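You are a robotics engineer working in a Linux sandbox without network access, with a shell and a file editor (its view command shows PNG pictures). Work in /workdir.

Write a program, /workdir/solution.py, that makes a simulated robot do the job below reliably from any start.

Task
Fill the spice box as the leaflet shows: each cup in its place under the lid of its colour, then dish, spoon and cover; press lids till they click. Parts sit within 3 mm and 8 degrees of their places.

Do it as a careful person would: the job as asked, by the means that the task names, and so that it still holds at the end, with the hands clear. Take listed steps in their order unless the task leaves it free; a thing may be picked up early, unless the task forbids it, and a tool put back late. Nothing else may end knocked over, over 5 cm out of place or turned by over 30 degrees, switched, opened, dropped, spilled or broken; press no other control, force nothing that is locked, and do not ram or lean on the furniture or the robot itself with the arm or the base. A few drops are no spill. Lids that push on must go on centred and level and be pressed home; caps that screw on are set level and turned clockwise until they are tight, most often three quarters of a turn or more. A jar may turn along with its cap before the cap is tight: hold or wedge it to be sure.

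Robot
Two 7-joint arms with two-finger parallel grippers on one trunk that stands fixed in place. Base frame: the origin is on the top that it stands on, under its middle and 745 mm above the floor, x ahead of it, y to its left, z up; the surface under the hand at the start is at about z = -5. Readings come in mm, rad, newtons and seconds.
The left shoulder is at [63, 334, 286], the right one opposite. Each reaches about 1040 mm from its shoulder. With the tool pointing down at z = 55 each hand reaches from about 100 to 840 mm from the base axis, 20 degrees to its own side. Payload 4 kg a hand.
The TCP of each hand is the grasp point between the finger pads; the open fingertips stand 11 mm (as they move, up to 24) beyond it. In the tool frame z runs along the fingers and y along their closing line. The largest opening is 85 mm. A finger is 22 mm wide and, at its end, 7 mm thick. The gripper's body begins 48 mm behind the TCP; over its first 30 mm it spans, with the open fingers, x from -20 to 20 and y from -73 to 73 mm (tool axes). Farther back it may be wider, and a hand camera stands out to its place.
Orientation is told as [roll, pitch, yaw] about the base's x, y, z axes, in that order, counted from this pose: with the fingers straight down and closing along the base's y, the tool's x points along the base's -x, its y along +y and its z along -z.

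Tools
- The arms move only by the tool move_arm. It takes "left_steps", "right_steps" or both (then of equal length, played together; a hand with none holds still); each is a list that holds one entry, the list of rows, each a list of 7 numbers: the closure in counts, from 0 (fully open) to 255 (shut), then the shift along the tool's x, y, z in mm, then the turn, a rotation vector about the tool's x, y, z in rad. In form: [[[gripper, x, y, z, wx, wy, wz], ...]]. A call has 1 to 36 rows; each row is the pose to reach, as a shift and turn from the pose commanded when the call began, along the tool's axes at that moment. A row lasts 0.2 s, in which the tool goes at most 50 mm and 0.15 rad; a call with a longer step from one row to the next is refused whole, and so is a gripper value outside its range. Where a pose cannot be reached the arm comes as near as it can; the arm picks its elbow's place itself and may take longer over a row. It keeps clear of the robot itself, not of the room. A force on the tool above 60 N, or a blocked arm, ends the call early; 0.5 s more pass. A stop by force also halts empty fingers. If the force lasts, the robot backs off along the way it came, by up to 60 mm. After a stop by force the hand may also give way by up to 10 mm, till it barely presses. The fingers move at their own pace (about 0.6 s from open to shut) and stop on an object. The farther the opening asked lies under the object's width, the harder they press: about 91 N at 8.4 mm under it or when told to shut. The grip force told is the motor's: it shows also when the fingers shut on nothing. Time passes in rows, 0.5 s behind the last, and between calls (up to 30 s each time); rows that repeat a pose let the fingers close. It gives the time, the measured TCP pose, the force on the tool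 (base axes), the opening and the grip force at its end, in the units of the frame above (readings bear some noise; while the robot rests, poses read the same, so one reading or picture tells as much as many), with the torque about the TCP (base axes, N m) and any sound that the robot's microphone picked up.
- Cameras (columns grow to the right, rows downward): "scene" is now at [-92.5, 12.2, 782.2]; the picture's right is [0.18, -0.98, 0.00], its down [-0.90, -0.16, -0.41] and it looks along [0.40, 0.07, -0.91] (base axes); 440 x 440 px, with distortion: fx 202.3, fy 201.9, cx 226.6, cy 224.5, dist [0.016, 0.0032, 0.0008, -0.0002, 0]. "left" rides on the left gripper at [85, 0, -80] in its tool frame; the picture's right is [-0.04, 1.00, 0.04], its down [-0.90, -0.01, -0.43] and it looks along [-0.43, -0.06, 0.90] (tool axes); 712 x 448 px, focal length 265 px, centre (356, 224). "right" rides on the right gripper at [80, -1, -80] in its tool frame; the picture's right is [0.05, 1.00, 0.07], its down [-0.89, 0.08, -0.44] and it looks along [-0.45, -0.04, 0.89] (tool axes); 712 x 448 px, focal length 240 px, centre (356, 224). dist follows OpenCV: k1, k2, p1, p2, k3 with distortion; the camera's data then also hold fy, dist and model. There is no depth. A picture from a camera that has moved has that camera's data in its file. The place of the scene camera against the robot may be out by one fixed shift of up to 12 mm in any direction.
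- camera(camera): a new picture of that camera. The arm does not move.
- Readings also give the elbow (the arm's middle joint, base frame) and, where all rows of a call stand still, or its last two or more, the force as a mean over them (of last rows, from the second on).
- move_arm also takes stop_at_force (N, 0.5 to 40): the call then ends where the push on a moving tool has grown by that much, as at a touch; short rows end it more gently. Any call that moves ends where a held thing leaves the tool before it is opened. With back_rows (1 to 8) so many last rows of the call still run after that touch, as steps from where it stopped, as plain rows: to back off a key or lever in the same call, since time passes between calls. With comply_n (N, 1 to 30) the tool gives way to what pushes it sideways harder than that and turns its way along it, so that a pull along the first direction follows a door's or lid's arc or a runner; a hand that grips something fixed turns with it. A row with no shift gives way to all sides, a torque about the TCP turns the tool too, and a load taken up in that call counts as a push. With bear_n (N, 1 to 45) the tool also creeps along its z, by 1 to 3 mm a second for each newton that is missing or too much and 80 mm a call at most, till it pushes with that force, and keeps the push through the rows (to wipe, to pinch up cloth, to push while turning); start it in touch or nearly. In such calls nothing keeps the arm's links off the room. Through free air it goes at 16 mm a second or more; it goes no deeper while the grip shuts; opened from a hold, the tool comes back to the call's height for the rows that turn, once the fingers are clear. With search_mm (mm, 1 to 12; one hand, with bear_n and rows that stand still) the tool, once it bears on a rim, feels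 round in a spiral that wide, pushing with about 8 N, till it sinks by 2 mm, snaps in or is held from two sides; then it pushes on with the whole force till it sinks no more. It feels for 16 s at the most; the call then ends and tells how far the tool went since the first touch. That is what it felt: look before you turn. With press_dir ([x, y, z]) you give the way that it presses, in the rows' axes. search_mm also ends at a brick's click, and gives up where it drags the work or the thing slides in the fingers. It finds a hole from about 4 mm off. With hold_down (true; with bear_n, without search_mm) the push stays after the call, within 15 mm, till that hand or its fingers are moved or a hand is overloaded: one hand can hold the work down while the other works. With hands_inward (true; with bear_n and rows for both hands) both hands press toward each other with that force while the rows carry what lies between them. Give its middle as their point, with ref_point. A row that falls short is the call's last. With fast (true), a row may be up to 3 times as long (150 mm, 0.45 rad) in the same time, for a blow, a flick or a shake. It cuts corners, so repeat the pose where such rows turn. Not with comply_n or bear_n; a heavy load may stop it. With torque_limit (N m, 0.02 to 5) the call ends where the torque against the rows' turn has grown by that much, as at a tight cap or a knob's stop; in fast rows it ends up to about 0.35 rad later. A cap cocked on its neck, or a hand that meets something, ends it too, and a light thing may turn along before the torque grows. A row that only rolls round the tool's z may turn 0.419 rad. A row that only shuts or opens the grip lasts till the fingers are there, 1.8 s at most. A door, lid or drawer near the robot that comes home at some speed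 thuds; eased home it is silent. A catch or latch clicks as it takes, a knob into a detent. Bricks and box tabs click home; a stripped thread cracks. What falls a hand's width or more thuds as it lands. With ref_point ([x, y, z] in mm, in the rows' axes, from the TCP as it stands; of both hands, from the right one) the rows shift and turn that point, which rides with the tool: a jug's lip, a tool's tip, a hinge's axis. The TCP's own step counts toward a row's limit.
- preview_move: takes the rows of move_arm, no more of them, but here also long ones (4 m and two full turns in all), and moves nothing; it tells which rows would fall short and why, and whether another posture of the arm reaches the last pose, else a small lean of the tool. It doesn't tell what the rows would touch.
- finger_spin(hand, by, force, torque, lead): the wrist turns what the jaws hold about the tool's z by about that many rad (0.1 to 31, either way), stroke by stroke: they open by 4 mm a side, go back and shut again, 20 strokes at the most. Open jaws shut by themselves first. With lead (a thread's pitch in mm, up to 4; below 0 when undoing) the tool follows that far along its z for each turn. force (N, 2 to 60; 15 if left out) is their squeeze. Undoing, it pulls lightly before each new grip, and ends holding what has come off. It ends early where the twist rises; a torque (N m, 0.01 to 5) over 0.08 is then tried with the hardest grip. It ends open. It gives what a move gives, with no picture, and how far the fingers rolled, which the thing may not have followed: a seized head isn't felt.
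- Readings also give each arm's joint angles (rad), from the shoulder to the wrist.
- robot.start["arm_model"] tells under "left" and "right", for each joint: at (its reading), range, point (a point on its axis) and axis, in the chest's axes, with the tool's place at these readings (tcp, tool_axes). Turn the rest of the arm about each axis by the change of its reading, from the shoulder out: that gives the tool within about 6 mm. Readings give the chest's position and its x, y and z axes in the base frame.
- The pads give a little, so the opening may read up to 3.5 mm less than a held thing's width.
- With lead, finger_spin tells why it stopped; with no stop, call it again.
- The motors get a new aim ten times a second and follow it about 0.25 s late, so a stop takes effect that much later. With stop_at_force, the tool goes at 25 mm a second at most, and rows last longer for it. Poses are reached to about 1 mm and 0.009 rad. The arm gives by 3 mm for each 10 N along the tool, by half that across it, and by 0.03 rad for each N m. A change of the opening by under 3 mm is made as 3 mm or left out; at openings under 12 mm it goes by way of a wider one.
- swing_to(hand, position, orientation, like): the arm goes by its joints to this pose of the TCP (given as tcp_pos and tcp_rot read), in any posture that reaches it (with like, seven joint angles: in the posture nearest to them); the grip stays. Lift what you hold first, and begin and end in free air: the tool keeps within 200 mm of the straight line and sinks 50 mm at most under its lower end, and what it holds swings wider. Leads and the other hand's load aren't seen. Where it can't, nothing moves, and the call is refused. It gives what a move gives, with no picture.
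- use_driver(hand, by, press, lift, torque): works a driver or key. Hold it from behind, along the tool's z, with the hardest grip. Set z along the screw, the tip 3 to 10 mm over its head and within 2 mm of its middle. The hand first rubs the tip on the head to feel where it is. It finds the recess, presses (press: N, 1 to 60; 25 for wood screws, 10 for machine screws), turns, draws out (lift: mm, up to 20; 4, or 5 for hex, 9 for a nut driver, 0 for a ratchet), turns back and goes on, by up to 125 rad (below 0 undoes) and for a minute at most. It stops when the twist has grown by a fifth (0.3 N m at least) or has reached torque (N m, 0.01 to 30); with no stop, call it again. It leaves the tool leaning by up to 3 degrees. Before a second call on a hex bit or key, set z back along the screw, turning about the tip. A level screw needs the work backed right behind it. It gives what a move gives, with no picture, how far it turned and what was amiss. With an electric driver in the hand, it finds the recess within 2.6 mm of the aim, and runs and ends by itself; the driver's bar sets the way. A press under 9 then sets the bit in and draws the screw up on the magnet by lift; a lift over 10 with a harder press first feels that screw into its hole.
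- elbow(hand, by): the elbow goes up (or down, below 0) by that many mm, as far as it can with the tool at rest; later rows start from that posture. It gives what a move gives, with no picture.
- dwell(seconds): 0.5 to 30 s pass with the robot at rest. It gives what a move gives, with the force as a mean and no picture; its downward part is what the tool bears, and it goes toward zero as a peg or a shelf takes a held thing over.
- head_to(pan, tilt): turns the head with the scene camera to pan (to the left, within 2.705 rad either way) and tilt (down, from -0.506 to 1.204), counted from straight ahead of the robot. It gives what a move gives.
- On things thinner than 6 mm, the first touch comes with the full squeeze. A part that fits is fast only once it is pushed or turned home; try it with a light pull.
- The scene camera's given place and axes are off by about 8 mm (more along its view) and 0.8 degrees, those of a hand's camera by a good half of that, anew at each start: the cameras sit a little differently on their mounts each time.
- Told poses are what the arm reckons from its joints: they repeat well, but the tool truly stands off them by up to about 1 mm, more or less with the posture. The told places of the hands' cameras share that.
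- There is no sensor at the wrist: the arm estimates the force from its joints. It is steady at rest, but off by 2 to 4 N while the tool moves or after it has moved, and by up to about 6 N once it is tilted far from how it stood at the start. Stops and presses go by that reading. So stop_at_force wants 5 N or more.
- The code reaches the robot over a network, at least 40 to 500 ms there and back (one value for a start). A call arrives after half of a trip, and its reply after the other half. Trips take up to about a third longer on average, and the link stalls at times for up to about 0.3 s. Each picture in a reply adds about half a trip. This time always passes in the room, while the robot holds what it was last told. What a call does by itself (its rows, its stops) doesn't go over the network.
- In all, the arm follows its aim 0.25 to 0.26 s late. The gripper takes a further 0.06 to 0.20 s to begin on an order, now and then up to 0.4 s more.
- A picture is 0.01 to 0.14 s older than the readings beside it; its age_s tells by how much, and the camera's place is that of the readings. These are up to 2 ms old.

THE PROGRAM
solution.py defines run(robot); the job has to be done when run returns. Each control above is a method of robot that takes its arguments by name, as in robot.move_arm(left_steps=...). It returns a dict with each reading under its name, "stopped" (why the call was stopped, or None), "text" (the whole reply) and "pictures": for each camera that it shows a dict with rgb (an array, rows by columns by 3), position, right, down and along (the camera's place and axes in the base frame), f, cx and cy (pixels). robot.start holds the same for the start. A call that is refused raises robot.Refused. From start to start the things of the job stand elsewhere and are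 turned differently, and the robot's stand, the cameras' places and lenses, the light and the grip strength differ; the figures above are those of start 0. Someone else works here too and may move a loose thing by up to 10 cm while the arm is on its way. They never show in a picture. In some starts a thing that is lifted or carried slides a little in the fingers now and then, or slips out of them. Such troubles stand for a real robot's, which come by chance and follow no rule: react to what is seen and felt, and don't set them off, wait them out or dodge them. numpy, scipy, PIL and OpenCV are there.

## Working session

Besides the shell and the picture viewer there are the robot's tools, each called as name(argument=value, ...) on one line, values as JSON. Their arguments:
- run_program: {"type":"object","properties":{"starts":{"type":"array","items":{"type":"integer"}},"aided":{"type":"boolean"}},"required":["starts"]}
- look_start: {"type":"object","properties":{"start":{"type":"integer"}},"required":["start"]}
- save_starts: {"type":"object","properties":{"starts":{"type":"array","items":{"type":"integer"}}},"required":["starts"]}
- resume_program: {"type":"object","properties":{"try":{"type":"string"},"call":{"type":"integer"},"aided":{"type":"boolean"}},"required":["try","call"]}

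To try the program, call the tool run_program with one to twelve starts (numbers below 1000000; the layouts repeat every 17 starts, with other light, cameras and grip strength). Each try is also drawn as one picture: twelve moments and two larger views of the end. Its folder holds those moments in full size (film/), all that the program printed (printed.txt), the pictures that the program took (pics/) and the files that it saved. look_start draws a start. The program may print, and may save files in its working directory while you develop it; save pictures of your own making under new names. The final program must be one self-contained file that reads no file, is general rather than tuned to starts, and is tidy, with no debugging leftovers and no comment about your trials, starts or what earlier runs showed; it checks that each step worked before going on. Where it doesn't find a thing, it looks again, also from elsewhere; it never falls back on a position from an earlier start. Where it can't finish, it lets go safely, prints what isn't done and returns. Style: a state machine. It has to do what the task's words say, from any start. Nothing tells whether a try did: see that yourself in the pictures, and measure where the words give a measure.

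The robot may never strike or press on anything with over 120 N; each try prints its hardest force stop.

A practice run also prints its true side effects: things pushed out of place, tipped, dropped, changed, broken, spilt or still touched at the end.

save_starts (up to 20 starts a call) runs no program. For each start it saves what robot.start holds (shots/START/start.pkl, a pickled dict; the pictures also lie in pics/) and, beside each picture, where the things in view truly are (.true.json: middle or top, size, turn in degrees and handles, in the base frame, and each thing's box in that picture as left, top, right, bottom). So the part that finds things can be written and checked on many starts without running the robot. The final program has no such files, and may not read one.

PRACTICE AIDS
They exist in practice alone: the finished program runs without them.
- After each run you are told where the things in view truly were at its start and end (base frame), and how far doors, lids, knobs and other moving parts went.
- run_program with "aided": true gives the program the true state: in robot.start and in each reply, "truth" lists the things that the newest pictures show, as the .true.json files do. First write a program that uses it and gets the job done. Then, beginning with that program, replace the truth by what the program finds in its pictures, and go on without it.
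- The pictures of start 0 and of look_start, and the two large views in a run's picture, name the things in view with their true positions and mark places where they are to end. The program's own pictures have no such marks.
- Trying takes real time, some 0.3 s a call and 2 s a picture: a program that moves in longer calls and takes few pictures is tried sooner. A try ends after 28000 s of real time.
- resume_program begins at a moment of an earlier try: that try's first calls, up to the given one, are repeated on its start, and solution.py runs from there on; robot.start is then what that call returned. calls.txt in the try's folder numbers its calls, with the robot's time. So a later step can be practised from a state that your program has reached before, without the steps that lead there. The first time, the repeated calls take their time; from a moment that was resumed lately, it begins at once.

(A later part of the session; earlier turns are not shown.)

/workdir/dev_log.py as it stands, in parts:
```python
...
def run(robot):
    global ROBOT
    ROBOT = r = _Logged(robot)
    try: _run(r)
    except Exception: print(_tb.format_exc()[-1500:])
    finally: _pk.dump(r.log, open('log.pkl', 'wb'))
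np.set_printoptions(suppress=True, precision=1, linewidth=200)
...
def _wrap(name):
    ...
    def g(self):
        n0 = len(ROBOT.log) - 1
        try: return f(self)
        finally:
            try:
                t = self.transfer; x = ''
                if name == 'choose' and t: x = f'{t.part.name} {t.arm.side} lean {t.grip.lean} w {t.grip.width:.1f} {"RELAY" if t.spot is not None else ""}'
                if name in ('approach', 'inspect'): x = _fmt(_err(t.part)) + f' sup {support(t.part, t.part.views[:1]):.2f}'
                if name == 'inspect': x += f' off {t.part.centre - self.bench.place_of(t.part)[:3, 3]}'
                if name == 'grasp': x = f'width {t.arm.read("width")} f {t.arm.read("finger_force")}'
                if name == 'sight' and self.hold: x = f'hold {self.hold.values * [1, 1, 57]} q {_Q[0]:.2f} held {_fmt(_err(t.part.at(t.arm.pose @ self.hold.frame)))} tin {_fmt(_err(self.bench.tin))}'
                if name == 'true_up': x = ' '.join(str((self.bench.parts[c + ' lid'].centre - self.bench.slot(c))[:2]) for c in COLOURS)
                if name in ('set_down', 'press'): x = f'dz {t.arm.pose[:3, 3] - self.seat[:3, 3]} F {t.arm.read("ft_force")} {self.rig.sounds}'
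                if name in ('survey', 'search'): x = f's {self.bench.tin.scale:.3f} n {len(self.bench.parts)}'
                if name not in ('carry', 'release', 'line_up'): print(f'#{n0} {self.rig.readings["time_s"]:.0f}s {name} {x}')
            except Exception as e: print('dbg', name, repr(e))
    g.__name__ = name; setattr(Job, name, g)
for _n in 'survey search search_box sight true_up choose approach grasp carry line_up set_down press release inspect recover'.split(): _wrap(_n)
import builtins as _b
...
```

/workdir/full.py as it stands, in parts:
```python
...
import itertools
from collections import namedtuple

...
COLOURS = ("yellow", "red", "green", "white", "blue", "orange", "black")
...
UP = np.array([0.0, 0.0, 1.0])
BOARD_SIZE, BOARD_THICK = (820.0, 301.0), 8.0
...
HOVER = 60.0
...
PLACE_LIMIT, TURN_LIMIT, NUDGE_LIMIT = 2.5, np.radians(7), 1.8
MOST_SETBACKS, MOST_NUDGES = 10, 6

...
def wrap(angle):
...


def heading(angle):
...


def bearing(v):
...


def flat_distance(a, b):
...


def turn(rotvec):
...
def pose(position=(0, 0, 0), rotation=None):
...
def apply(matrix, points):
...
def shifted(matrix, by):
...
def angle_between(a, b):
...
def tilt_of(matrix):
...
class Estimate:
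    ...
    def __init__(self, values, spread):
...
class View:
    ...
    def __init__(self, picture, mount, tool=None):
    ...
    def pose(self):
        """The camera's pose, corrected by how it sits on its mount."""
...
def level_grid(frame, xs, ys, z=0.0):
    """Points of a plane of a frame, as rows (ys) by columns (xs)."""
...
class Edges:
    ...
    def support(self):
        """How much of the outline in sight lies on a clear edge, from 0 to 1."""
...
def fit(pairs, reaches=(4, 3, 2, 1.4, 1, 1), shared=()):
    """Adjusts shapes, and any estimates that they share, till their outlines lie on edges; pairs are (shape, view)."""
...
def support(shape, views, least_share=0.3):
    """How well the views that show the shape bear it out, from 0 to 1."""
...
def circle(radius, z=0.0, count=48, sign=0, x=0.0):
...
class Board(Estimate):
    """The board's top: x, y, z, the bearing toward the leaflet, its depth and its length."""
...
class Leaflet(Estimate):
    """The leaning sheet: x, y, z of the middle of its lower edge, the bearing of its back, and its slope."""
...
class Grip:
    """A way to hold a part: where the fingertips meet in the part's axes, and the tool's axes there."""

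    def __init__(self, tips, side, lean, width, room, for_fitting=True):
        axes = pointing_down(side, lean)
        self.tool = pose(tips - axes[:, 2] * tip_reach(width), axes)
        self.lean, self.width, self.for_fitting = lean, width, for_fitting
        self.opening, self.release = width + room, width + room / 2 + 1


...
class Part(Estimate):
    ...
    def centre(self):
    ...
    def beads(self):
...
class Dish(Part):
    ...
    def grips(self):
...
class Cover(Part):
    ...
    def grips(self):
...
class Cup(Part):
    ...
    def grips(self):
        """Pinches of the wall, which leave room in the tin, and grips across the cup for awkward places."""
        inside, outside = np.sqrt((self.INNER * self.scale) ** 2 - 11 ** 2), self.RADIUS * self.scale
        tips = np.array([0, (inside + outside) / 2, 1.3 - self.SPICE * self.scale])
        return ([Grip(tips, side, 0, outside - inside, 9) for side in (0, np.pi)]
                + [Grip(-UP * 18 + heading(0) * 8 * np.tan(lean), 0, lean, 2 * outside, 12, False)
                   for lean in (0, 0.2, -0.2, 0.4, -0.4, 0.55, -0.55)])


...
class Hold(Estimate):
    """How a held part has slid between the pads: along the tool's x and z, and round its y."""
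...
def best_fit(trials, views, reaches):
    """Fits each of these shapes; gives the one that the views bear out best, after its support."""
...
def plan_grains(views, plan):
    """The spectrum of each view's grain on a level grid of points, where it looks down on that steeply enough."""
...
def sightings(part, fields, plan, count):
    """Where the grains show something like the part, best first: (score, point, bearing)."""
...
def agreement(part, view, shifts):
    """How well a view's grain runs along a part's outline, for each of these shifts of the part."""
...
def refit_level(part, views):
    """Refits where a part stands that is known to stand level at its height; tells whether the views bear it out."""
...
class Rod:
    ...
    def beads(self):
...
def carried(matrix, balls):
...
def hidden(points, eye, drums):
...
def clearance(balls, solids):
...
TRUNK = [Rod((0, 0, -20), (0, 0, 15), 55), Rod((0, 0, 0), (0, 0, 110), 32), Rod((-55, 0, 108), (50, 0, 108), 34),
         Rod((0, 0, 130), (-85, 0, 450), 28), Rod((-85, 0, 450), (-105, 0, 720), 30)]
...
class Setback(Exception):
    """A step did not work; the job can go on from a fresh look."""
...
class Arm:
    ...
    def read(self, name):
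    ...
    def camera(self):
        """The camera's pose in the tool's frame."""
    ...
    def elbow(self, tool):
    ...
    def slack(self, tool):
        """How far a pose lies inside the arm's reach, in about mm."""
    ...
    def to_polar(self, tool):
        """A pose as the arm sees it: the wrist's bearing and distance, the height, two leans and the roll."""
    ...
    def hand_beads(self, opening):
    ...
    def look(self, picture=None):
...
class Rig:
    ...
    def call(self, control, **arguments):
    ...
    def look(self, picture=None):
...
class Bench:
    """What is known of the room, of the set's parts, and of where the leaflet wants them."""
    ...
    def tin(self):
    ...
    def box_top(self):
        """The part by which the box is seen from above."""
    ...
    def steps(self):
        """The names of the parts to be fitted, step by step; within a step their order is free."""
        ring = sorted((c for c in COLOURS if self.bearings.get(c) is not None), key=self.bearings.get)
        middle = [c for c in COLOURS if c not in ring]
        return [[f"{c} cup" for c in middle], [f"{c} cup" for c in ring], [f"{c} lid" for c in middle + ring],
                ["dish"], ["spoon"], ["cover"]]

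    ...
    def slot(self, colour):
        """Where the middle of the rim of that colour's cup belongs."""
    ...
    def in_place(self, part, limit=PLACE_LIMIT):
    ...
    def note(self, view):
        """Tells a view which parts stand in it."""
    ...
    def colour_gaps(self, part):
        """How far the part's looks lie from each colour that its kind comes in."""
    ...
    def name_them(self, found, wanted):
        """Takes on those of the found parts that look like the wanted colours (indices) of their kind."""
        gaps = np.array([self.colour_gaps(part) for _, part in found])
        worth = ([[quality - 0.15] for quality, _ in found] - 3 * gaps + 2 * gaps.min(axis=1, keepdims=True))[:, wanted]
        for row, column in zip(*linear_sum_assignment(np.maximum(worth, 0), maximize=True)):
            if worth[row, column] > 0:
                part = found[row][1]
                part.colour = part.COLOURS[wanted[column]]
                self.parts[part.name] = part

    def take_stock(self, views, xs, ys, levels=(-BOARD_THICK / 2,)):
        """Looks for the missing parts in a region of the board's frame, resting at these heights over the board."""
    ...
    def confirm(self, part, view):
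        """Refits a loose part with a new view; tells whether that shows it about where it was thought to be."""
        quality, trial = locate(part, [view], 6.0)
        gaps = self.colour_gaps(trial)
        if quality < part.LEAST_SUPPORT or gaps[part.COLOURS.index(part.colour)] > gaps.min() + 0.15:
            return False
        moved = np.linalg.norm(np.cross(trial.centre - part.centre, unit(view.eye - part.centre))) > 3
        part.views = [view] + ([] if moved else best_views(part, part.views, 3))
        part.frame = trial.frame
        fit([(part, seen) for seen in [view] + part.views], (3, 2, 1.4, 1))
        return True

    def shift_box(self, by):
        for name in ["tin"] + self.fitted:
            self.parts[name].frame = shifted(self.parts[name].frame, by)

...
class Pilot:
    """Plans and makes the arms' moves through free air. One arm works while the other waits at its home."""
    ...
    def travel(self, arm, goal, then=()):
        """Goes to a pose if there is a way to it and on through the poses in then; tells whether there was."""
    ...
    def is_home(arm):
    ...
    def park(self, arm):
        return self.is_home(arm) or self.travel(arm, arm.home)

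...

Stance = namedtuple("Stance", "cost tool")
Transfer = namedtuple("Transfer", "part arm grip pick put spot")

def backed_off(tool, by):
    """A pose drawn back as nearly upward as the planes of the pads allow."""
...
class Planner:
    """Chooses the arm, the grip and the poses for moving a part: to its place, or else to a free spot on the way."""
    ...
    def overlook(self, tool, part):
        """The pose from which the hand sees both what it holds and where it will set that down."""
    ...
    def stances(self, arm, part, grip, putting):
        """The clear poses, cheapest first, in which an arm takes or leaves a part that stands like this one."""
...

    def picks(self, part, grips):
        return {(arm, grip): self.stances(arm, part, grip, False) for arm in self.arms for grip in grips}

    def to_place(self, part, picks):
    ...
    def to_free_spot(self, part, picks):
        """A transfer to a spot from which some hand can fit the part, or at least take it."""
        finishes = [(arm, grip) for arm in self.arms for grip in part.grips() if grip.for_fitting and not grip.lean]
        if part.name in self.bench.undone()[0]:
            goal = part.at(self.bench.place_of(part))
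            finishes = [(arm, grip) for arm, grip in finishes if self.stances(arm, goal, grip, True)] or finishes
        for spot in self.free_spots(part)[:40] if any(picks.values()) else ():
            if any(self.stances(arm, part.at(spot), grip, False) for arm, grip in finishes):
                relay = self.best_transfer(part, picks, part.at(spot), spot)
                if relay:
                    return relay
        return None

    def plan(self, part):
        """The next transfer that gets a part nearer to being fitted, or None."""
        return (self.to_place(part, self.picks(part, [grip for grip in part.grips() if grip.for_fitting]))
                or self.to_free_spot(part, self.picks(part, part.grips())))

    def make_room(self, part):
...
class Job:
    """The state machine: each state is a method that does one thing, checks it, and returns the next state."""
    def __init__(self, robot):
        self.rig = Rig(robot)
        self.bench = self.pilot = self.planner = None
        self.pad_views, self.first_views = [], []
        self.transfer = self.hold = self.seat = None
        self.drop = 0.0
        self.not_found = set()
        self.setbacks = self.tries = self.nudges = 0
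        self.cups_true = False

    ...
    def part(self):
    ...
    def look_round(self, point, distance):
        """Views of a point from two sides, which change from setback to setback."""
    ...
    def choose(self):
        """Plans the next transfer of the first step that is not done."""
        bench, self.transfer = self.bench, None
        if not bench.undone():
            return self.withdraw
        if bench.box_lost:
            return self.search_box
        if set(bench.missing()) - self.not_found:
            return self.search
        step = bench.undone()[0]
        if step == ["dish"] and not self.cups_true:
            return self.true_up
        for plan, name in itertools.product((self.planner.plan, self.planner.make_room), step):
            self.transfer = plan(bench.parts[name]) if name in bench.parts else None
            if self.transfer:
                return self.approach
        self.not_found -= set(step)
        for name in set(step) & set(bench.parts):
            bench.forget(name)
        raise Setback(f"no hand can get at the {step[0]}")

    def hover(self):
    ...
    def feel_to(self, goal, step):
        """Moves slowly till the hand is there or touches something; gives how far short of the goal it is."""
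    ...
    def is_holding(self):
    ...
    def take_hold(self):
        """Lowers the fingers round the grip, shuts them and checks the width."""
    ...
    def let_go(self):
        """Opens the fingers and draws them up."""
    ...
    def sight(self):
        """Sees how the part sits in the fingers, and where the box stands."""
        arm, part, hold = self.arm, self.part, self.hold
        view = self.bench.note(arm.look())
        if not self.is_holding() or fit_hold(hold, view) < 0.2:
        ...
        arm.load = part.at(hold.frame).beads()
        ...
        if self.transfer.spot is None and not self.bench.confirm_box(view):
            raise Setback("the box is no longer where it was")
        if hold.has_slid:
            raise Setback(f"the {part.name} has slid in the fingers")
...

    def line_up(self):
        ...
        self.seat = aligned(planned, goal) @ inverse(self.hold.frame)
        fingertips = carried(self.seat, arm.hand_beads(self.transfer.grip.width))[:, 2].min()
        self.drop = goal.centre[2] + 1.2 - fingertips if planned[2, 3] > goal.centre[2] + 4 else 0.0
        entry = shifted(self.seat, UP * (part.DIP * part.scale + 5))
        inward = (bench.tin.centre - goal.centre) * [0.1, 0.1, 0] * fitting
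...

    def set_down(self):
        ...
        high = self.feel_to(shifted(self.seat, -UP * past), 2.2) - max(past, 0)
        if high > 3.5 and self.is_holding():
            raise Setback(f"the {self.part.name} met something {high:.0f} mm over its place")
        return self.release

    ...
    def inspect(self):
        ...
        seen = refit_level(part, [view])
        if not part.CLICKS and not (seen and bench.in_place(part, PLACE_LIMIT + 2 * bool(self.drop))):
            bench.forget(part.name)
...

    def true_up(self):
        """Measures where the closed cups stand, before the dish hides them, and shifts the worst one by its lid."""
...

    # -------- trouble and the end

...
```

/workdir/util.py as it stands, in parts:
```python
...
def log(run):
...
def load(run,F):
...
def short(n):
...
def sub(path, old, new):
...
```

```bash
cd /workdir && python - <<'E'
from util import sub
sub('src/d_shapes.py','''    def __init__(self, tips, side, lean, width, room, for_fitting=True):''','''    def __init__(self, tips, side, lean, width, room, for_fitting=True, risk=0.0):''')
sub('src/d_shapes.py','''        self.lean, self.width, self.for_fitting = lean, width, for_fitting
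''','''        self.lean, self.width, self.for_fitting, self.risk = lean, width, for_fitting, risk + 8 * abs(lean)
''')
sub('src/d_shapes.py','''        """Pinches of the wall, which leave room in the tin, and grips across the cup for awkward places."""''','''        """Pinches of the wall, which need little room, and grips across the cup, which hold it better."""''')
sub('src/d_shapes.py','''        return ([Grip(tips, side, 0, outside - inside, 9) for side in (0, np.pi)]
                + [Grip(-UP * 18 + heading(0) * 8 * np.tan(lean), 0, lean, 2 * outside, 12, False)
                   for lean in (0, 0.2, -0.2, 0.4, -0.4, 0.55, -0.55)])''','''        return ([Grip(tips, side, 0, outside - inside, 9, risk=7) for side in (0, np.pi)]
                + [Grip(-UP * 14, 0, 0, 2 * outside, 11)]
                + [Grip(-UP * 18 + heading(0) * 8 * np.tan(lean), 0, lean, 2 * outside, 11, False)
                   for lean in (0.2, -0.2, 0.4, -0.4, 0.55, -0.55)])''')
s=open('src/j_plan.py').read()
s=s.replace('"cost tool")','"cost tool drop", defaults=[0.0])').replace('"part arm grip pick put spot")','"part arm grip pick put drop spot cost")')
a=s.index('        drops = '); b=s.index('    def picks(')
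s=s[:a]+'''        drops = range(0, 18, 2) if putting and grip.for_fitting and isinstance(part, Cup) else [0]
        found = []
        for yaw in yaws:
            tool = part.frame @ pose(rotation=turn(UP * yaw)) @ grip.tool
            above = self.overlook(tool, part) if putting else backed_off(tool, HOVER)
            ease = min(arm.ease(tool), arm.ease(above)) if tool[2, 2] < -0.45 else 0
            room = self.pilot.margin(arm, [above], hand, solids) if ease > 0 else 0
            for drop in drops if room > 4 else ():
                lowest = backed_off(tool, drop + (0.5 if drop else 3))
                margin = self.pilot.margin(arm, [lowest, backed_off(lowest, 20)], hand, solids)
                if margin >= 1:
                    cost = grip.risk + 3 / min(margin, 12) + 20 / room + 15 / (ease + 5) + 0.1 * drop
                    cost += 0.2 * abs(arm.to_polar(tool)[5]) + 3 * hidden(rim, apply(above, arm.camera[:3, 3]), screens).mean()
                    cost += 3 * sum(flat_distance(tool[:3, 3], bad[:3, 3]) < 20 and angle_between(tool, bad) < 0.5
                                    for bad in self.failed)
                    found.append(Stance(cost, tool, drop))
                    break
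        return sorted(found, key=lambda stance: stance.cost)

    def best_transfer(self, part, picks, goal, spot=None):
        """The cheapest way to bring a part, from one of these picks, to stand like goal."""
        options = []
        for (arm, grip), takes in picks.items():
            puts = self.stances(arm, goal, grip, True) if takes and (grip.for_fitting or spot is not None) else []
            for take, put in itertools.product(takes[:10], puts[:10]):
                roll = abs(arm.to_polar(take.tool)[5] - arm.to_polar(put.tool)[5])
                cost = take.cost + put.cost + (0.15 + 2 * abs(grip.lean)) * roll + 0.7 * self.pilot.is_home(arm)
                options.append(Transfer(part, arm, grip, take.tool, put.tool, put.drop, spot, cost))
        return min(options, key=lambda transfer: transfer.cost, default=None)

    def free_spots(self, part):
        """Level poses on the board or before it, well clear of all else; those on the part's way to the tin first."""
        board, solids = self.bench.board, self.bench.solids([part.name]) + TRUNK
        reach = np.hypot(*(part.at(pose()).beads()[:, :2].T)).max()
        space = np.concatenate([circle(r, 4, 24)[:, :3] for r in np.arange(reach + 25, 0, -16)])
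        shunned = [part.centre] + [bad[:3, 3] for bad in self.failed]
        spots = []
        for point in level_grid(board.frame, np.arange(-300, 130, 25), np.arange(-400, 401, 25)).reshape(-1, 3):
            inset = board.inset(point)
            point = point - UP * BOARD_THICK * (inset < 0)
            if (abs(inset) > reach + 8 and all(flat_distance(point, other) > 50 for other in shunned)
                    and clearance(beads(space + point, 3), solids) > 0):
                spots.append(pose(point + UP * part.FOOT * part.scale, turn(UP * part.values[5])))
        return sorted(spots, key=lambda spot: flat_distance(spot[:3, 3], part.centre)
                      + flat_distance(spot[:3, 3], self.bench.tin.centre))

'''+s[b:]
s=s.replace('''        finishes = [(arm, grip) for arm in self.arms for grip in part.grips() if grip.for_fitting and not grip.lean]''','''        finishes = [(arm, grip) for arm in self.arms for grip in part.grips() if not grip.risk]''')
s=s.replace('''        for spot in self.free_spots(part)[:40] if any(picks.values()) else ():
            if any(self.stances(arm, part.at(spot), grip, False) for arm, grip in finishes):
                relay = self.best_transfer(part, picks, part.at(spot), spot)
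                if relay:
                    return relay
        return None
''','''        spots = [spot for spot in (self.free_spots(part) if any(picks.values()) else ())
                 if any(arm.slack(spot @ grip.tool) > 12 for arm, grip in finishes)]
        for spot in spots[:10] + spots[10:100:3]:
            relay = self.best_transfer(part, picks, part.at(spot), spot)
            if relay and any(self.stances(arm, part.at(spot), grip, False) for arm, grip in finishes):
                return relay
        return None
''')
s=s.replace('''        return (self.to_place(part, self.picks(part, [grip for grip in part.grips() if grip.for_fitting]))
                or self.to_free_spot(part, self.picks(part, part.grips())))
''','''        direct = self.to_place(part, self.picks(part, [grip for grip in part.grips() if grip.for_fitting]))
        if direct and direct.grip.risk < 5:
            return direct
        relay = self.to_free_spot(part, self.picks(part, part.grips()))
        return relay if relay and not (direct and direct.grip.risk <= relay.grip.risk) else direct

    def nudge(self, part):
        """A way to take hold of a fitted part where it stands, or None."""
        picks = self.picks(part, [grip for grip in part.grips() if grip.for_fitting])
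        options = [Transfer(part, arm, grip, takes[0].tool, None, 0, None, takes[0].cost)
                   for (arm, grip), takes in picks.items() if takes]
        return min(options, key=lambda transfer: transfer.cost, default=None)
''')
open('src/j_plan.py','w').write(s)

s=open('src/h_bench.py').read()
s=s.replace('''                self.parts[part.name] = part
''','''                self.parts[part.name] = part
                self.settle(part)
''')
s=s.replace('''        fit([(part, seen) for seen in [view] + part.views], (3, 2, 1.4, 1))
        return True
''','''        fit([(part, seen) for seen in part.views], (3, 2, 1.4, 1))
        self.settle(part)
        return True

    def settle(self, part):
        """Refits as level a part that seems nearly so and has no edge under it."""
        balls = part.beads()
        insets = [self.board.inset(point) for point in balls[::3, :3]]
        if tilt_of(part.frame) < 0.16 and min(insets) * max(insets) > 0 and balls[:, 2].min() < self.board.values[2] + 6:
            level = part.at(pose(part.centre, turn(UP * part.values[5])))
            level.spread[3:5] = 0
            fit([(level, view) for view in part.views], (2, 1.4, 1))
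            part.frame = level.frame
''')
a=s.index('    def shift_box')
s=s[:a]+'''    def move_box(self, shift, angle=0.0):
        """Shifts the box with all that is fitted, and turns that round the tin's axis."""
        motion = pose(self.tin.centre + shift, turn(UP * angle)) @ pose(-self.tin.centre)
        for name in ["tin"] + self.fitted:
            self.parts[name].frame = motion @ self.parts[name].frame
        self.bearings = {name: None if way is None else way + angle for name, way in self.bearings.items()}

    def cup_tops(self):
        """What is seen of each cup in the open tin: its lid if it has one, else itself."""
        tops = {self.parts[name].colour: self.parts[name] for name in self.fitted}
        return [] if None in tops else list(tops.values())

    def cup_error(self, top):
        return (top.centre - self.slot(top.colour)) * [1, 1, 0]

    def follow_ring(self):
        """Turns the places round the tin's axis to where the ring of cups stands."""
        turns = [wrap(bearing(top.centre - self.tin.centre) - self.bearings[top.colour])
                 for top in self.cup_tops() if self.bearings[top.colour] is not None]
        self.bearings = {name: None if way is None else way + np.mean(turns or 0) for name, way in self.bearings.items()}

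    def confirm_box(self, view):
        """Refits the box, and the open cups in it, with a new view; tells whether that shows it where it was."""
        top = self.box_top.at(self.box_top.frame)
        top.spread = np.array([5, 5, 0.1, 0, 0, 0])
        fit([(top, view)], (4, 3, 2, 1.4, 1, 1))
        self.box_lost = support(top, [view], 0.15) < 0.25
        if not self.box_lost:
            self.move_box(top.centre - self.box_top.centre)
            for cup in self.cup_tops():
                if isinstance(cup, Cup):
                    refit_level(cup, [view])
        return not self.box_lost

    def find_box(self, views):
        """Looks for the box round where it was, and how the cups in it are turned; tells whether it is found."""
        top, span = self.box_top, np.arange(-260, 260, 2)
        plan = level_grid(pose(top.centre), span, span)
        for view in views:
            view.screens = {}
        hints = [top.at(pose(point)) for _, point, _ in sightings(top, plan_grains(views, plan), plan, 2)]
        for hint in hints:
            hint.spread[2:5] = 0.1, 0, 0
        quality, found = best_fit(hints, views, (8, 6, 4, 3, 2, 1)) if hints else (0.0, top)
        self.box_lost = quality < top.LEAST_SUPPORT or abs(found.centre[2] - top.centre[2]) > 12
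        if self.box_lost:
            return False
        self.move_box(found.centre - top.centre)
        views = [self.note(view) for view in views]
        self.move_box(0.0, max(np.radians(np.arange(-180, 180, 3)), key=lambda angle: self.ring_likeness(angle, views)))
        for cup_top in self.cup_tops():
            refit_level(cup_top, views)
        self.follow_ring()
        return True

    def ring_likeness(self, angle, views):
        """How well the cups' edges and colours are met if the tin has turned by this angle."""
        motion, total = pose(self.tin.centre, turn(UP * angle)) @ pose(-self.tin.centre), -0.05 * abs(angle)
        for top in self.cup_tops():
            turned = top.at(motion @ top.frame)
            turned.views = views
            total += np.mean([agreement(turned, view, np.zeros((1, 3))) for view in views])
            total -= self.colour_gaps(turned)[COLOURS.index(top.colour)]
        return total
'''
s=s.replace("key=self.bearings.get)","key=self.bearings.get)")
open('src/h_bench.py','w').write(s)

sub('src/i_pilot.py','''        return self.is_home(arm) or self.travel(arm, arm.home)''','''        """Takes an arm home and raises its elbow out of the other's way; tells whether it got there."""
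        if not self.is_home(arm) and self.travel(arm, arm.home):
            if np.linalg.norm(arm.read("elbow") - arm.elbow(arm.pose)) > 30:
                self.rig.call("elbow", hand=arm.side, by=100.0)
        return self.is_home(arm)''')

s=open('src/k_job.py').read()
s=s.replace('''        if step == ["dish"] and not self.cups_true:
            return self.true_up
''','''        if step == ["dish"] and not self.cups_measured:
            return self.measure_cups
        for top in sorted(bench.cup_tops(), key=lambda top: -np.linalg.norm(bench.cup_error(top))):
            limit = NUDGE_LIMIT if step == ["dish"] else PLACE_LIMIT if step[0].endswith("cup") else np.inf
            if np.linalg.norm(bench.cup_error(top)) > limit and self.nudges[top.name] < MOST_NUDGES:
                self.nudges[top.name] += 1
                self.transfer = self.planner.nudge(top)
                if self.transfer:
                    return self.nudge
''')
s=s.replace('''self.setbacks = self.tries = self.nudges = 0
        self.cups_true = False''','''self.setbacks = self.tries = 0
        self.nudges = Counter()
        self.cups_measured = False''')
a=s.index('    def true_up'); b=s.index('    # -------- trouble')
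s=s[:a]+'''    def measure_cups(self):
        """Measures from two sides where the closed cups stand, before the dish hides them."""
        bench, errors = self.bench, {}
        for view in self.look_round(bench.tin.centre, 190):
            if not bench.confirm_box(view):
                raise Setback("the box is no longer where it was")
            for lid in bench.cup_tops():
                if refit_level(lid, [view]):
                    errors.setdefault(lid, []).append(bench.cup_error(lid))
        for lid, seen in errors.items():
            lid.frame = shifted(lid.frame, np.mean(seen, axis=0) - bench.cup_error(lid))
        bench.follow_ring()
        self.cups_measured = True
        return self.choose

    def nudge(self):
        """Slides a cup that stands off its place into it."""
        bench, top = self.bench, self.part
        self.cups_measured = False
        self.hover()
        if not bench.confirm_box(bench.note(self.arm.look())):
            raise Setback("the box is no longer where it was")
        self.take_hold()
        self.feel_to(shifted(self.arm.aim, -bench.cup_error(top)), 1)
        top.frame = shifted(top.frame, -bench.cup_error(top))
        self.let_go()
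        bench.confirm_box(bench.note(self.arm.look()))
        return self.choose

'''+s[b:]
s=s.replace('''            raise Setback("the box is no longer where it was")
        if hold.has_slid:''','''            self.bench.find_box([view])
            raise Setback("the box is no longer where it was")
        if hold.has_slid:''')
s=s.replace('''        fingertips = carried(self.seat, arm.hand_beads(self.transfer.grip.width))[:, 2].min()
        self.drop = goal.centre[2] + 1.2 - fingertips if planned[2, 3] > goal.centre[2] + 4 else 0.0
''','''        self.drop = self.transfer.drop and self.transfer.drop - self.hold.values[1]
''')
s=s.replace('''        if high > 3.5 and self.is_holding():
''','''        if high > 3.5 and self.is_holding():
            self.planner.failed.append(self.transfer.put)
''')
s=s.replace("bench.in_place(part, PLACE_LIMIT + 2 * bool(self.drop))","bench.in_place(part, 6 if isinstance(part, Cup) else PLACE_LIMIT)")
open('src/k_job.py','w').write(s)
sub('src/a_head.py','import namedtuple','import Counter, namedtuple')
sub('src/a_head.py','MOST_NUDGES = 10, 6','MOST_NUDGES = 10, 2')
sub('dev_log.py',"sight true_up","sight measure_cups nudge")
sub('dev_log.py',"if name == 'true_up': x = ' '.join(str((self.bench.parts[c + ' lid'].centre - self.bench.slot(c))[:2]) for c in COLOURS)","if name in ('measure_cups', 'nudge'): x = ' '.join(p.colour[:3] + str(self.bench.cup_error(p)[:2]) for p in self.bench.cup_tops())")
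sub('dev_log.py',"w {t.grip.width:.1f} ","w {t.grip.width:.1f} drop {t.drop} ")
sub('dev_log.py',"""        try: return f(self)
""","""        _snap(self, name, n0)
        try: return f(self)
""")
sub('dev_log.py',"finally: _pk.dump(r.log, open('log.pkl', 'wb'))","finally: _pk.dump(r.log, open('log.pkl', 'wb')); _pk.dump(_SN, open('snap.pkl', 'wb'))")
open('dev_log.py','a').write('''_SN = []
def _snap(j, name, n):
    b, A, t = j.bench, j.rig.arms, j.transfer
    if b and b.leaflet: _SN.append(copy.deepcopy(dict(n=n, name=name, board=b.board.values, leaflet=b.leaflet.values, size=b.size.values, whites=[b.whites[a.mount] for a in A], bearings=b.bearings,
        parts={k: (type(p).__name__, p.colour, p.frame) for k, p in b.parts.items()}, last=b.last_seen, fitted=b.fitted, arms=[(a.mount.values, a.home, a.aim, a.opening, a.load) for a in A], failed=j.planner.failed,
        transfer=t and (type(t.part).__name__, t.part.colour, t.part.frame, A.index(t.arm), t.grip.__dict__, *t[3:]), hold=j.hold and j.hold.values)))
''')
open('util.py','a').write('''def restore(run,n,F,name=None):
    import types
    L=log(run); S=[s for s in pickle.load(open(f'/workdir/runs/{run}/snap.pkl','rb')) if s['n']<=n and name in (None,s['name'])][-1]
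    job=F.Job(types.SimpleNamespace(start=L[0][2])); rig=job.rig
    b=job.bench=F.Bench(F.Board(0,0,0)); b.board.values[:]=S['board']; b.leaflet=F.Leaflet((0,0,0),0); b.leaflet.values[:]=S['leaflet']; b.size.values[:]=S['size']
    b.bearings,b.last_seen,b.fitted=S['bearings'],S['last'],S['fitted']
    mk=lambda K,c,f: getattr(F,K)(b.size,colour=c).at(f)
    b.parts={k:mk(*v) for k,v in S['parts'].items()}
    for a,w,v in zip(rig.arms,S['whites'],S['arms']): a.mount.values[:],a.home,a.aim,a.opening,a.load=v; b.whites[a.mount]=w
    job.pilot=F.Pilot(rig,b); job.planner=F.Planner(job.pilot); job.planner.failed=S['failed']; t=S['transfer']
    if t:
        g=F.Grip.__new__(F.Grip); g.__dict__=t[4]; p=mk(*t[:3]); job.transfer=F.Transfer(b.parts.get(p.name,p),rig.arms[t[3]],g,*t[5:])
        if S['hold'] is not None: job.hold=F.Hold(job.part,g,S['hold'])
    def at(i): rig.readings=[r for _,_,r in L[:i+1] if 'left_tcp_pos' in r][-1]
    def view(i):
        while not L[i][2].get('pictures'): i+=1
        at(i); (c,p),=L[i][2]['pictures'].items(); v=b.note(rig.arms[c=='right'].look(p)); v.truth={short(t['name']):t for t in L[i][2].get('truth') or []}; v.i=i; at(n); return v
    at(n); return job,b,view,L
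''')
E
sh build.sh; python -c "import full"; cat full.py dev_log.py > solution.py; python t15.py 014_start0 014_start33 014_start1
```

```text
014_start0 [307. 842.] 24 13 [0.3 0.5 0.5]  |  rR-0.2 l r l r l rR0.2
014_start33 [307. 822.] 24 9 [0.3 1.  0.3]  red lid [-0.9 -0.9  2.3] |  l l l l l l lR0.4
014_start1 [297. 793.] 25 13 [0.2 0.2 0.5]  |  r l rR-0.2 r l lR-0.55 l
```

```bash
cd /workdir && ls && wc -l src/*.py && cat src/a_head.py src/b_geom.py src/c_vision.py
```

```text
build.sh
dev_log.py
exp1.py
exp2.py
full.py
lib0.py
pics
runs
shots
show.py
solution.py
src
start0
t1.py
t10.py
t11.py
t12.py
t13.py
t14.py
t15.py
t16.py
t17.py
t18.py
t2.py
t3.py
t4.py
t5.py
t6.py
t7.py
t8.py
t9.py
tl.py
tmp
util.py
   48 src/a_head.py
   71 src/b_geom.py
  182 src/c_vision.py
  312 src/d_shapes.py
  215 src/e_find.py
  118 src/f_body.py
  192 src/g_arm.py
  235 src/h_bench.py
  109 src/i_pilot.py
  126 src/j_plan.py
  374 src/k_job.py
 1982 total
"""Fills the spice box as its leaflet shows: cups, lids, dish, spoon, cover.

Lengths are in mm, angles in rad, poses are 4x4 matrices in the robot's base frame.
The parts' measures below are nominal; the set's true scale is measured on the tin.
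"""
import copy
import functools
import itertools
from collections import Counter, namedtuple

import cv2
import numpy as np
from scipy import fft
from scipy.ndimage import maximum_filter
from scipy.optimize import linear_sum_assignment
from scipy.spatial.transform import Rotation

HANDS = ("left", "right")
COLOURS = ("yellow", "red", "green", "white", "blue", "orange", "black")
# Red, green and blue of each of these colours on each kind of surface, in percent of the leaflet's paper.
TONES = {
    "wall": ((47, 39, 13), (42, 17, 10), (19, 28, 13), (52, 51, 44), (21, 24, 31), (49, 27, 9), (20, 17, 12)),
    "spice": ((81, 58, 18), (55, 22, 17), (69, 63, 43), (70, 64, 50), (28, 24, 23), (62, 54, 41), (18, 17, 15)),
    "lid": ((97, 84, 27), (69, 21, 18), (28, 53, 31), (102, 104, 106), (25, 39, 70), (96, 52, 22), (25, 25, 25)),
    "print": ((86, 72, 28), (63, 25, 24), (30, 43, 28), (89, 87, 84), (26, 32, 51), (80, 44, 25), (32, 27, 26)),
}
UP = np.array([0.0, 0.0, 1.0])

BOARD_SIZE, BOARD_THICK = (820.0, 301.0), 8.0
LEAFLET_SIZE, LEAFLET_SLOPE = (420.0, 297.0), 1.045
# Where the leaflet draws the lids and the spoon, the ring's radius there, and how the drawings foreshorten depth.
DRAWN_LIDS, DRAWN_SPOON, DRAWN_RING, DRAWN_SQUASH = (151.0, 73.0), (-57.0, -19.0), 18.3, 0.83
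PAD_THICK = 6.5
FULL_OPENING = 85.0
TOOL_AT_ZERO = np.diag([-1.0, 1.0, -1.0])
MOST_ROWS, ROW_STEP, ROW_TURN = 36, 44.0, 0.125
CARRY_STEP = 36.0
HOME_HEIGHT = 330.0
HOVER = 60.0
TOUCH_FORCE, PRESS_FORCE = 6.0, 42.0
PLACE_LIMIT, TURN_LIMIT, NUDGE_LIMIT = 2.5, np.radians(7), 1.8
MOST_SETBACKS, MOST_NUDGES = 10, 2

# In the board's frame (x toward the leaflet, y to the left): how far ahead, left and right the arms may go,
# the spots that the hands look at, and the region in which parts are looked for.
WORK_ZONE = (350, 670, 900)
SURVEY_SPOTS = ((80, 380), (-200, 360), (-210, 110), (-210, -130), (-190, -370), (120, -360))
SURVEY_REGION = ((-420, 340), (-600, 600))


# ---------------------------------------------------------------- geometry

def unit(v):
    v = np.asarray(v, float)
    return v / np.maximum(np.linalg.norm(v, axis=-1, keepdims=True), 1e-9)


def wrap(angle):
    return (angle + np.pi) % (2 * np.pi) - np.pi


def heading(angle):
    return np.array([np.cos(angle), np.sin(angle), 0.0])


def bearing(v):
    return float(np.arctan2(v[1], v[0]))


def flat_distance(a, b):
    return float(np.hypot(a[0] - b[0], a[1] - b[1]))


def turn(rotvec):
    return cv2.Rodrigues(np.asarray(rotvec, float))[0]


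def turn_of(matrix):
    return Rotation.from_matrix(matrix).as_rotvec()


def turn_between(a, b):
    """The shortest rotation that takes direction a to direction b."""
    axis = np.cross(a, b)
    return turn(unit(axis) * np.arctan2(np.linalg.norm(axis), np.dot(a, b)))


def pose(position=(0, 0, 0), rotation=None):
    matrix = np.eye(4)
    matrix[:3, 3] = position
    if rotation is not None:
        matrix[:3, :3] = rotation
    return matrix


def inverse(matrix):
    return pose(-matrix[:3, :3].T @ matrix[:3, 3], matrix[:3, :3].T)


def apply(matrix, points):
    return np.asarray(points, float) @ matrix[:3, :3].T + matrix[:3, 3]


def shifted(matrix, by):
    return pose(matrix[:3, 3] + by, matrix[:3, :3])


def angle_between(a, b):
    return float(np.arccos(np.clip((np.sum(a[:3, :3] * b[:3, :3]) - 1) / 2, -1, 1)))


def tilt_of(matrix):
    return float(np.arccos(np.clip(abs(matrix[2, 2]), 0, 1)))


def pointing_down(camera_side, lean=0.0):
    """Tool axes with the fingers down and the camera toward a bearing; lean swings the fingers that way."""
    x = heading(camera_side)
    return np.column_stack([x, np.cross(-UP, x), -UP]) @ turn([0, lean, 0])


# ---------------------------------------------------------------- pictures and outline fitting

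class Estimate:
    """Numbers to be fitted, with what is expected of them and how far they may stray from that."""

    def __init__(self, values, spread):
        self.values = np.array(values, float)
        self.expected = self.values.copy()
        self.spread = np.array(spread, float)


class View:
    """A picture, freed of lens distortion, with its camera."""

    def __init__(self, picture, mount, tool=None):
        self.focal = np.array([picture["f"], picture.get("fy") or picture["f"]], float)
        self.centre = np.array([picture["cx"], picture["cy"]], float) - 0.5
        self.rgb = np.ascontiguousarray(picture["rgb"][..., :3])
        valid = np.full(self.rgb.shape[:2], 255, np.uint8)
        if picture.get("dist") is not None:
            lens = np.array([[self.focal[0], 0, self.centre[0]], [0, self.focal[1], self.centre[1]], [0, 0, 1]])
            self.rgb, valid = (cv2.undistort(x, lens, np.asarray(picture["dist"], float)) for x in (self.rgb, valid))
        self.smooth = cv2.GaussianBlur(self.rgb.astype(np.float32), (0, 0), 0.6)
        axes = np.column_stack([picture["right"], picture["down"], picture["along"]])
        self.told = pose(picture["position"], turn(turn_of(axes)))
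        self.mount = mount
        self.tool = tool
        self.screens = {}
        self.sight = np.float32(1e4) * (cv2.erode(valid, np.ones((7, 7)), borderValue=0) == 255)

    @property
    def pose(self):
        """The camera's pose, corrected by how it sits on its mount."""
        return self.told @ pose(self.mount.values[:3], turn(self.mount.values[3:]))

    @property
    def eye(self):
        return apply(self.told, self.mount.values[:3])

    def grain(self):
        return cv2.GaussianBlur(grain(self.smooth), (0, 0), 1.3)

    def project(self, points):
        local = apply(inverse(self.pose), points)
        depth = local[..., 2:]
        return np.where(depth > 5, local[..., :2] / np.maximum(depth, 5) * self.focal + self.centre, -1e4)

    def sees(self, points, owner=None):
        """The pixels of these points, and which of them are in sight. Those of a part may be hidden by other parts."""
        pixels = self.project(points)
        sight = sample(self.sight, pixels, cv2.INTER_NEAREST, cv2.BORDER_CONSTANT)
        shown = sight > np.linalg.norm(points - self.eye, axis=-1)
        if isinstance(owner, Part):
            shown &= ~hidden(points, self.eye, [drum for name, drum in self.screens.items() if name != owner.name])
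        return pixels, shown

    def colours(self, points, owner=None):
        """The colours of those points that are in sight."""
        pixels, shown = self.sees(points, owner)
        return sample(self.smooth, pixels)[shown]

    def hide_solid(self, points):
        """Ends the sight where the convex body spanned by these points stands before the lens."""
        pixels = self.project(points)
        pixels = pixels[np.abs(pixels).max(axis=1) < 5e3]
        if len(pixels) >= 3:
            hull = cv2.convexHull(np.round(pixels).astype(np.int32))
            cv2.fillConvexPoly(self.sight, hull, 0)
            cv2.polylines(self.sight, [hull], True, 0, 7)

    def hide_rods(self, rods):
        """Ends the sight at these rods."""
        rows, columns = self.sight.shape
        grid = np.dstack(np.meshgrid(np.arange(1.5, columns, 4), np.arange(1.5, rows, 4)))
        rays = unit(np.dstack([(grid - self.centre) / self.focal, np.ones(grid.shape[:2])])) @ self.pose[:3, :3].T
        sight = np.full(rays.shape[:2], 1e4, np.float32)
        for rod in rods:
            for centre in rod.beads()[:, :3] - self.eye:
                along = rays @ centre
                hit = (along > 0) & (centre @ centre - along ** 2 < rod.radius ** 2)
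                sight[hit] = np.minimum(sight[hit], along[hit])
        np.minimum(self.sight, cv2.resize(sight, (columns, rows), interpolation=cv2.INTER_NEAREST), out=self.sight)


def sample(image, pixels, mode=cv2.INTER_LINEAR, border=cv2.BORDER_REPLICATE):
    shape = pixels.shape[:-1] + image.shape[2:]
    if pixels.size == 0:
        return np.zeros(shape, image.dtype)
    grid = np.clip(pixels, -2e4, 2e4).astype(np.float32).reshape(-1, pixels.shape[-2], 2)
    return cv2.remap(image, grid, None, mode, borderMode=border).reshape(shape)


def grain(image):
    """The direction of a picture's edges as the cosine and sine of twice their normal's angle; weak edges fade."""
    tone = np.log(image + 25)
    gx, gy = cv2.Sobel(tone, cv2.CV_32F, 1, 0) / 8, cv2.Sobel(tone, cv2.CV_32F, 0, 1) / 8
    xx, yy, xy = (np.sum(product, axis=2) for product in (gx * gx, gy * gy, gx * gy))
    return np.dstack([xx - yy, 2 * xy]) / (xx + yy + 0.05 ** 2)[..., None]


def level_grid(frame, xs, ys, z=0.0):
    """Points of a plane of a frame, as rows (ys) by columns (xs)."""
    gx, gy = np.meshgrid(xs, ys)
    return apply(frame, np.dstack([gx, gy, np.full(gx.shape, float(z))]))


class Edges:
    """For each point of a shape's outline that a view shows, the likeliest edge within reach (mm)."""

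    def __init__(self, shape, view, reach):
        curve = shape.outline(view)
        placed = shape.place(curve[:, :3], view)
        pixels, shown = view.sees(placed, shape)
        self.reach = reach = max(1.5, reach * view.focal[0] / np.linalg.norm(placed.mean(axis=0) - view.eye))
        self.share = shown.mean()
        curve, pixels = curve[shown], pixels[shown]
        self.points = curve[:, :3]
        along = unit(view.project(shape.place(self.points + 0.2 * curve[:, 3:6], view)) - pixels)
        self.normals = along[:, ::-1] * [1, -1]
        steps = np.arange(-np.ceil(2 * reach) - 11, np.ceil(2 * reach) + 12) / 2
        lines = pixels[:, None] + steps[:, None] * self.normals[:, None]
        before, mid, after = (sample(view.smooth, lines + k * along[:, None], cv2.INTER_CUBIC) for k in (-1, 0, 1))
        profile = (before + mid + after) / 3
        level = profile.mean(axis=(1, 2))[:, None] + 25
        change = profile[:, 2:] - profile[:, :-2]
        slope = np.linalg.norm(change, axis=2) / level
        crosswise = np.linalg.norm(after - before, axis=2)[:, 2:-2] / 2 / level
        low, top, high = slope[:, :-2], slope[:, 1:-1], slope[:, 2:]
        offsets = steps[2:-2] + 0.25 * (high - low) / np.maximum(2 * top - low - high, 1e-6)
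        texture = 0.025 + 2 * np.percentile(slope, 35, axis=1, keepdims=True) if len(slope) else 0
        strength = (top > low) * (top >= high) * (top ** 2 / (top ** 2 + 4 * crosswise ** 2 + texture ** 2)) ** 2
        strength *= change.sum(axis=2)[:, 1:-1] * curve[:, 6:] >= 0
        best = np.argmax(strength * np.exp(-np.minimum((offsets / reach) ** 2, 50) * 1.5), axis=1)
        rows = np.arange(len(best))
        self.strength = strength[rows, best]
        self.offsets = np.where(self.strength > 0, offsets[rows, best], 0)
        self.pixels = pixels

    @property
    def support(self):
        """How much of the outline in sight lies on a clear edge, from 0 to 1."""
        return float(np.sum(self.strength * np.exp(-(self.offsets / self.reach) ** 2)) / max(len(self.points), 1))


def fit(pairs, reaches=(4, 3, 2, 1.4, 1, 1), shared=()):
    """Adjusts shapes, and any estimates that they share, till their outlines lie on edges; pairs are (shape, view)."""
    blocks = list(dict.fromkeys([shape for shape, _ in pairs] + list(shared)))
    free = {block: np.flatnonzero(block.spread > 0) for block in blocks}
    ends = np.cumsum([len(free[block]) for block in blocks])
    columns = {block: np.arange(end - len(free[block]), end) for block, end in zip(blocks, ends)}
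    for reach in reaches if pairs else ():
        normal = np.eye(ends[-1])
        pull = np.concatenate([(b.expected - b.values)[free[b]] / b.spread[free[b]] for b in blocks])
        for shape, view in pairs:
            edges = Edges(shape, view, reach)
            if len(edges.points) < 6:
                continue
            used = [shape, *shared]
            slopes = []
            for block in used:
                for i in free[block]:
                    block.values[i] += 1e-3 * block.spread[i]
                    moved = view.project(shape.place(edges.points, view)) - edges.pixels
                    block.values[i] -= 1e-3 * block.spread[i]
                    slopes.append((moved * edges.normals).sum(axis=1) * 1e3)
            slopes = np.array(slopes)
            weights = edges.strength / (1 + (2.5 * edges.offsets / edges.reach) ** 2)
            at = np.concatenate([columns[block] for block in used])
            normal[np.ix_(at, at)] += (slopes * weights) @ slopes.T
            pull[at] += (slopes * weights) @ edges.offsets
        step = np.linalg.solve(normal, pull)
        for block in blocks:
            block.values[free[block]] += step[columns[block]] * block.spread[free[block]]


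def support(shape, views, least_share=0.3):
    """How well the views that show the shape bear it out, from 0 to 1."""
    found = [e for e in (Edges(shape, view, 1) for view in views) if e.share >= least_share]
    return sum(e.support * e.share for e in found) / sum(e.share for e in found) if found else 0.0
```

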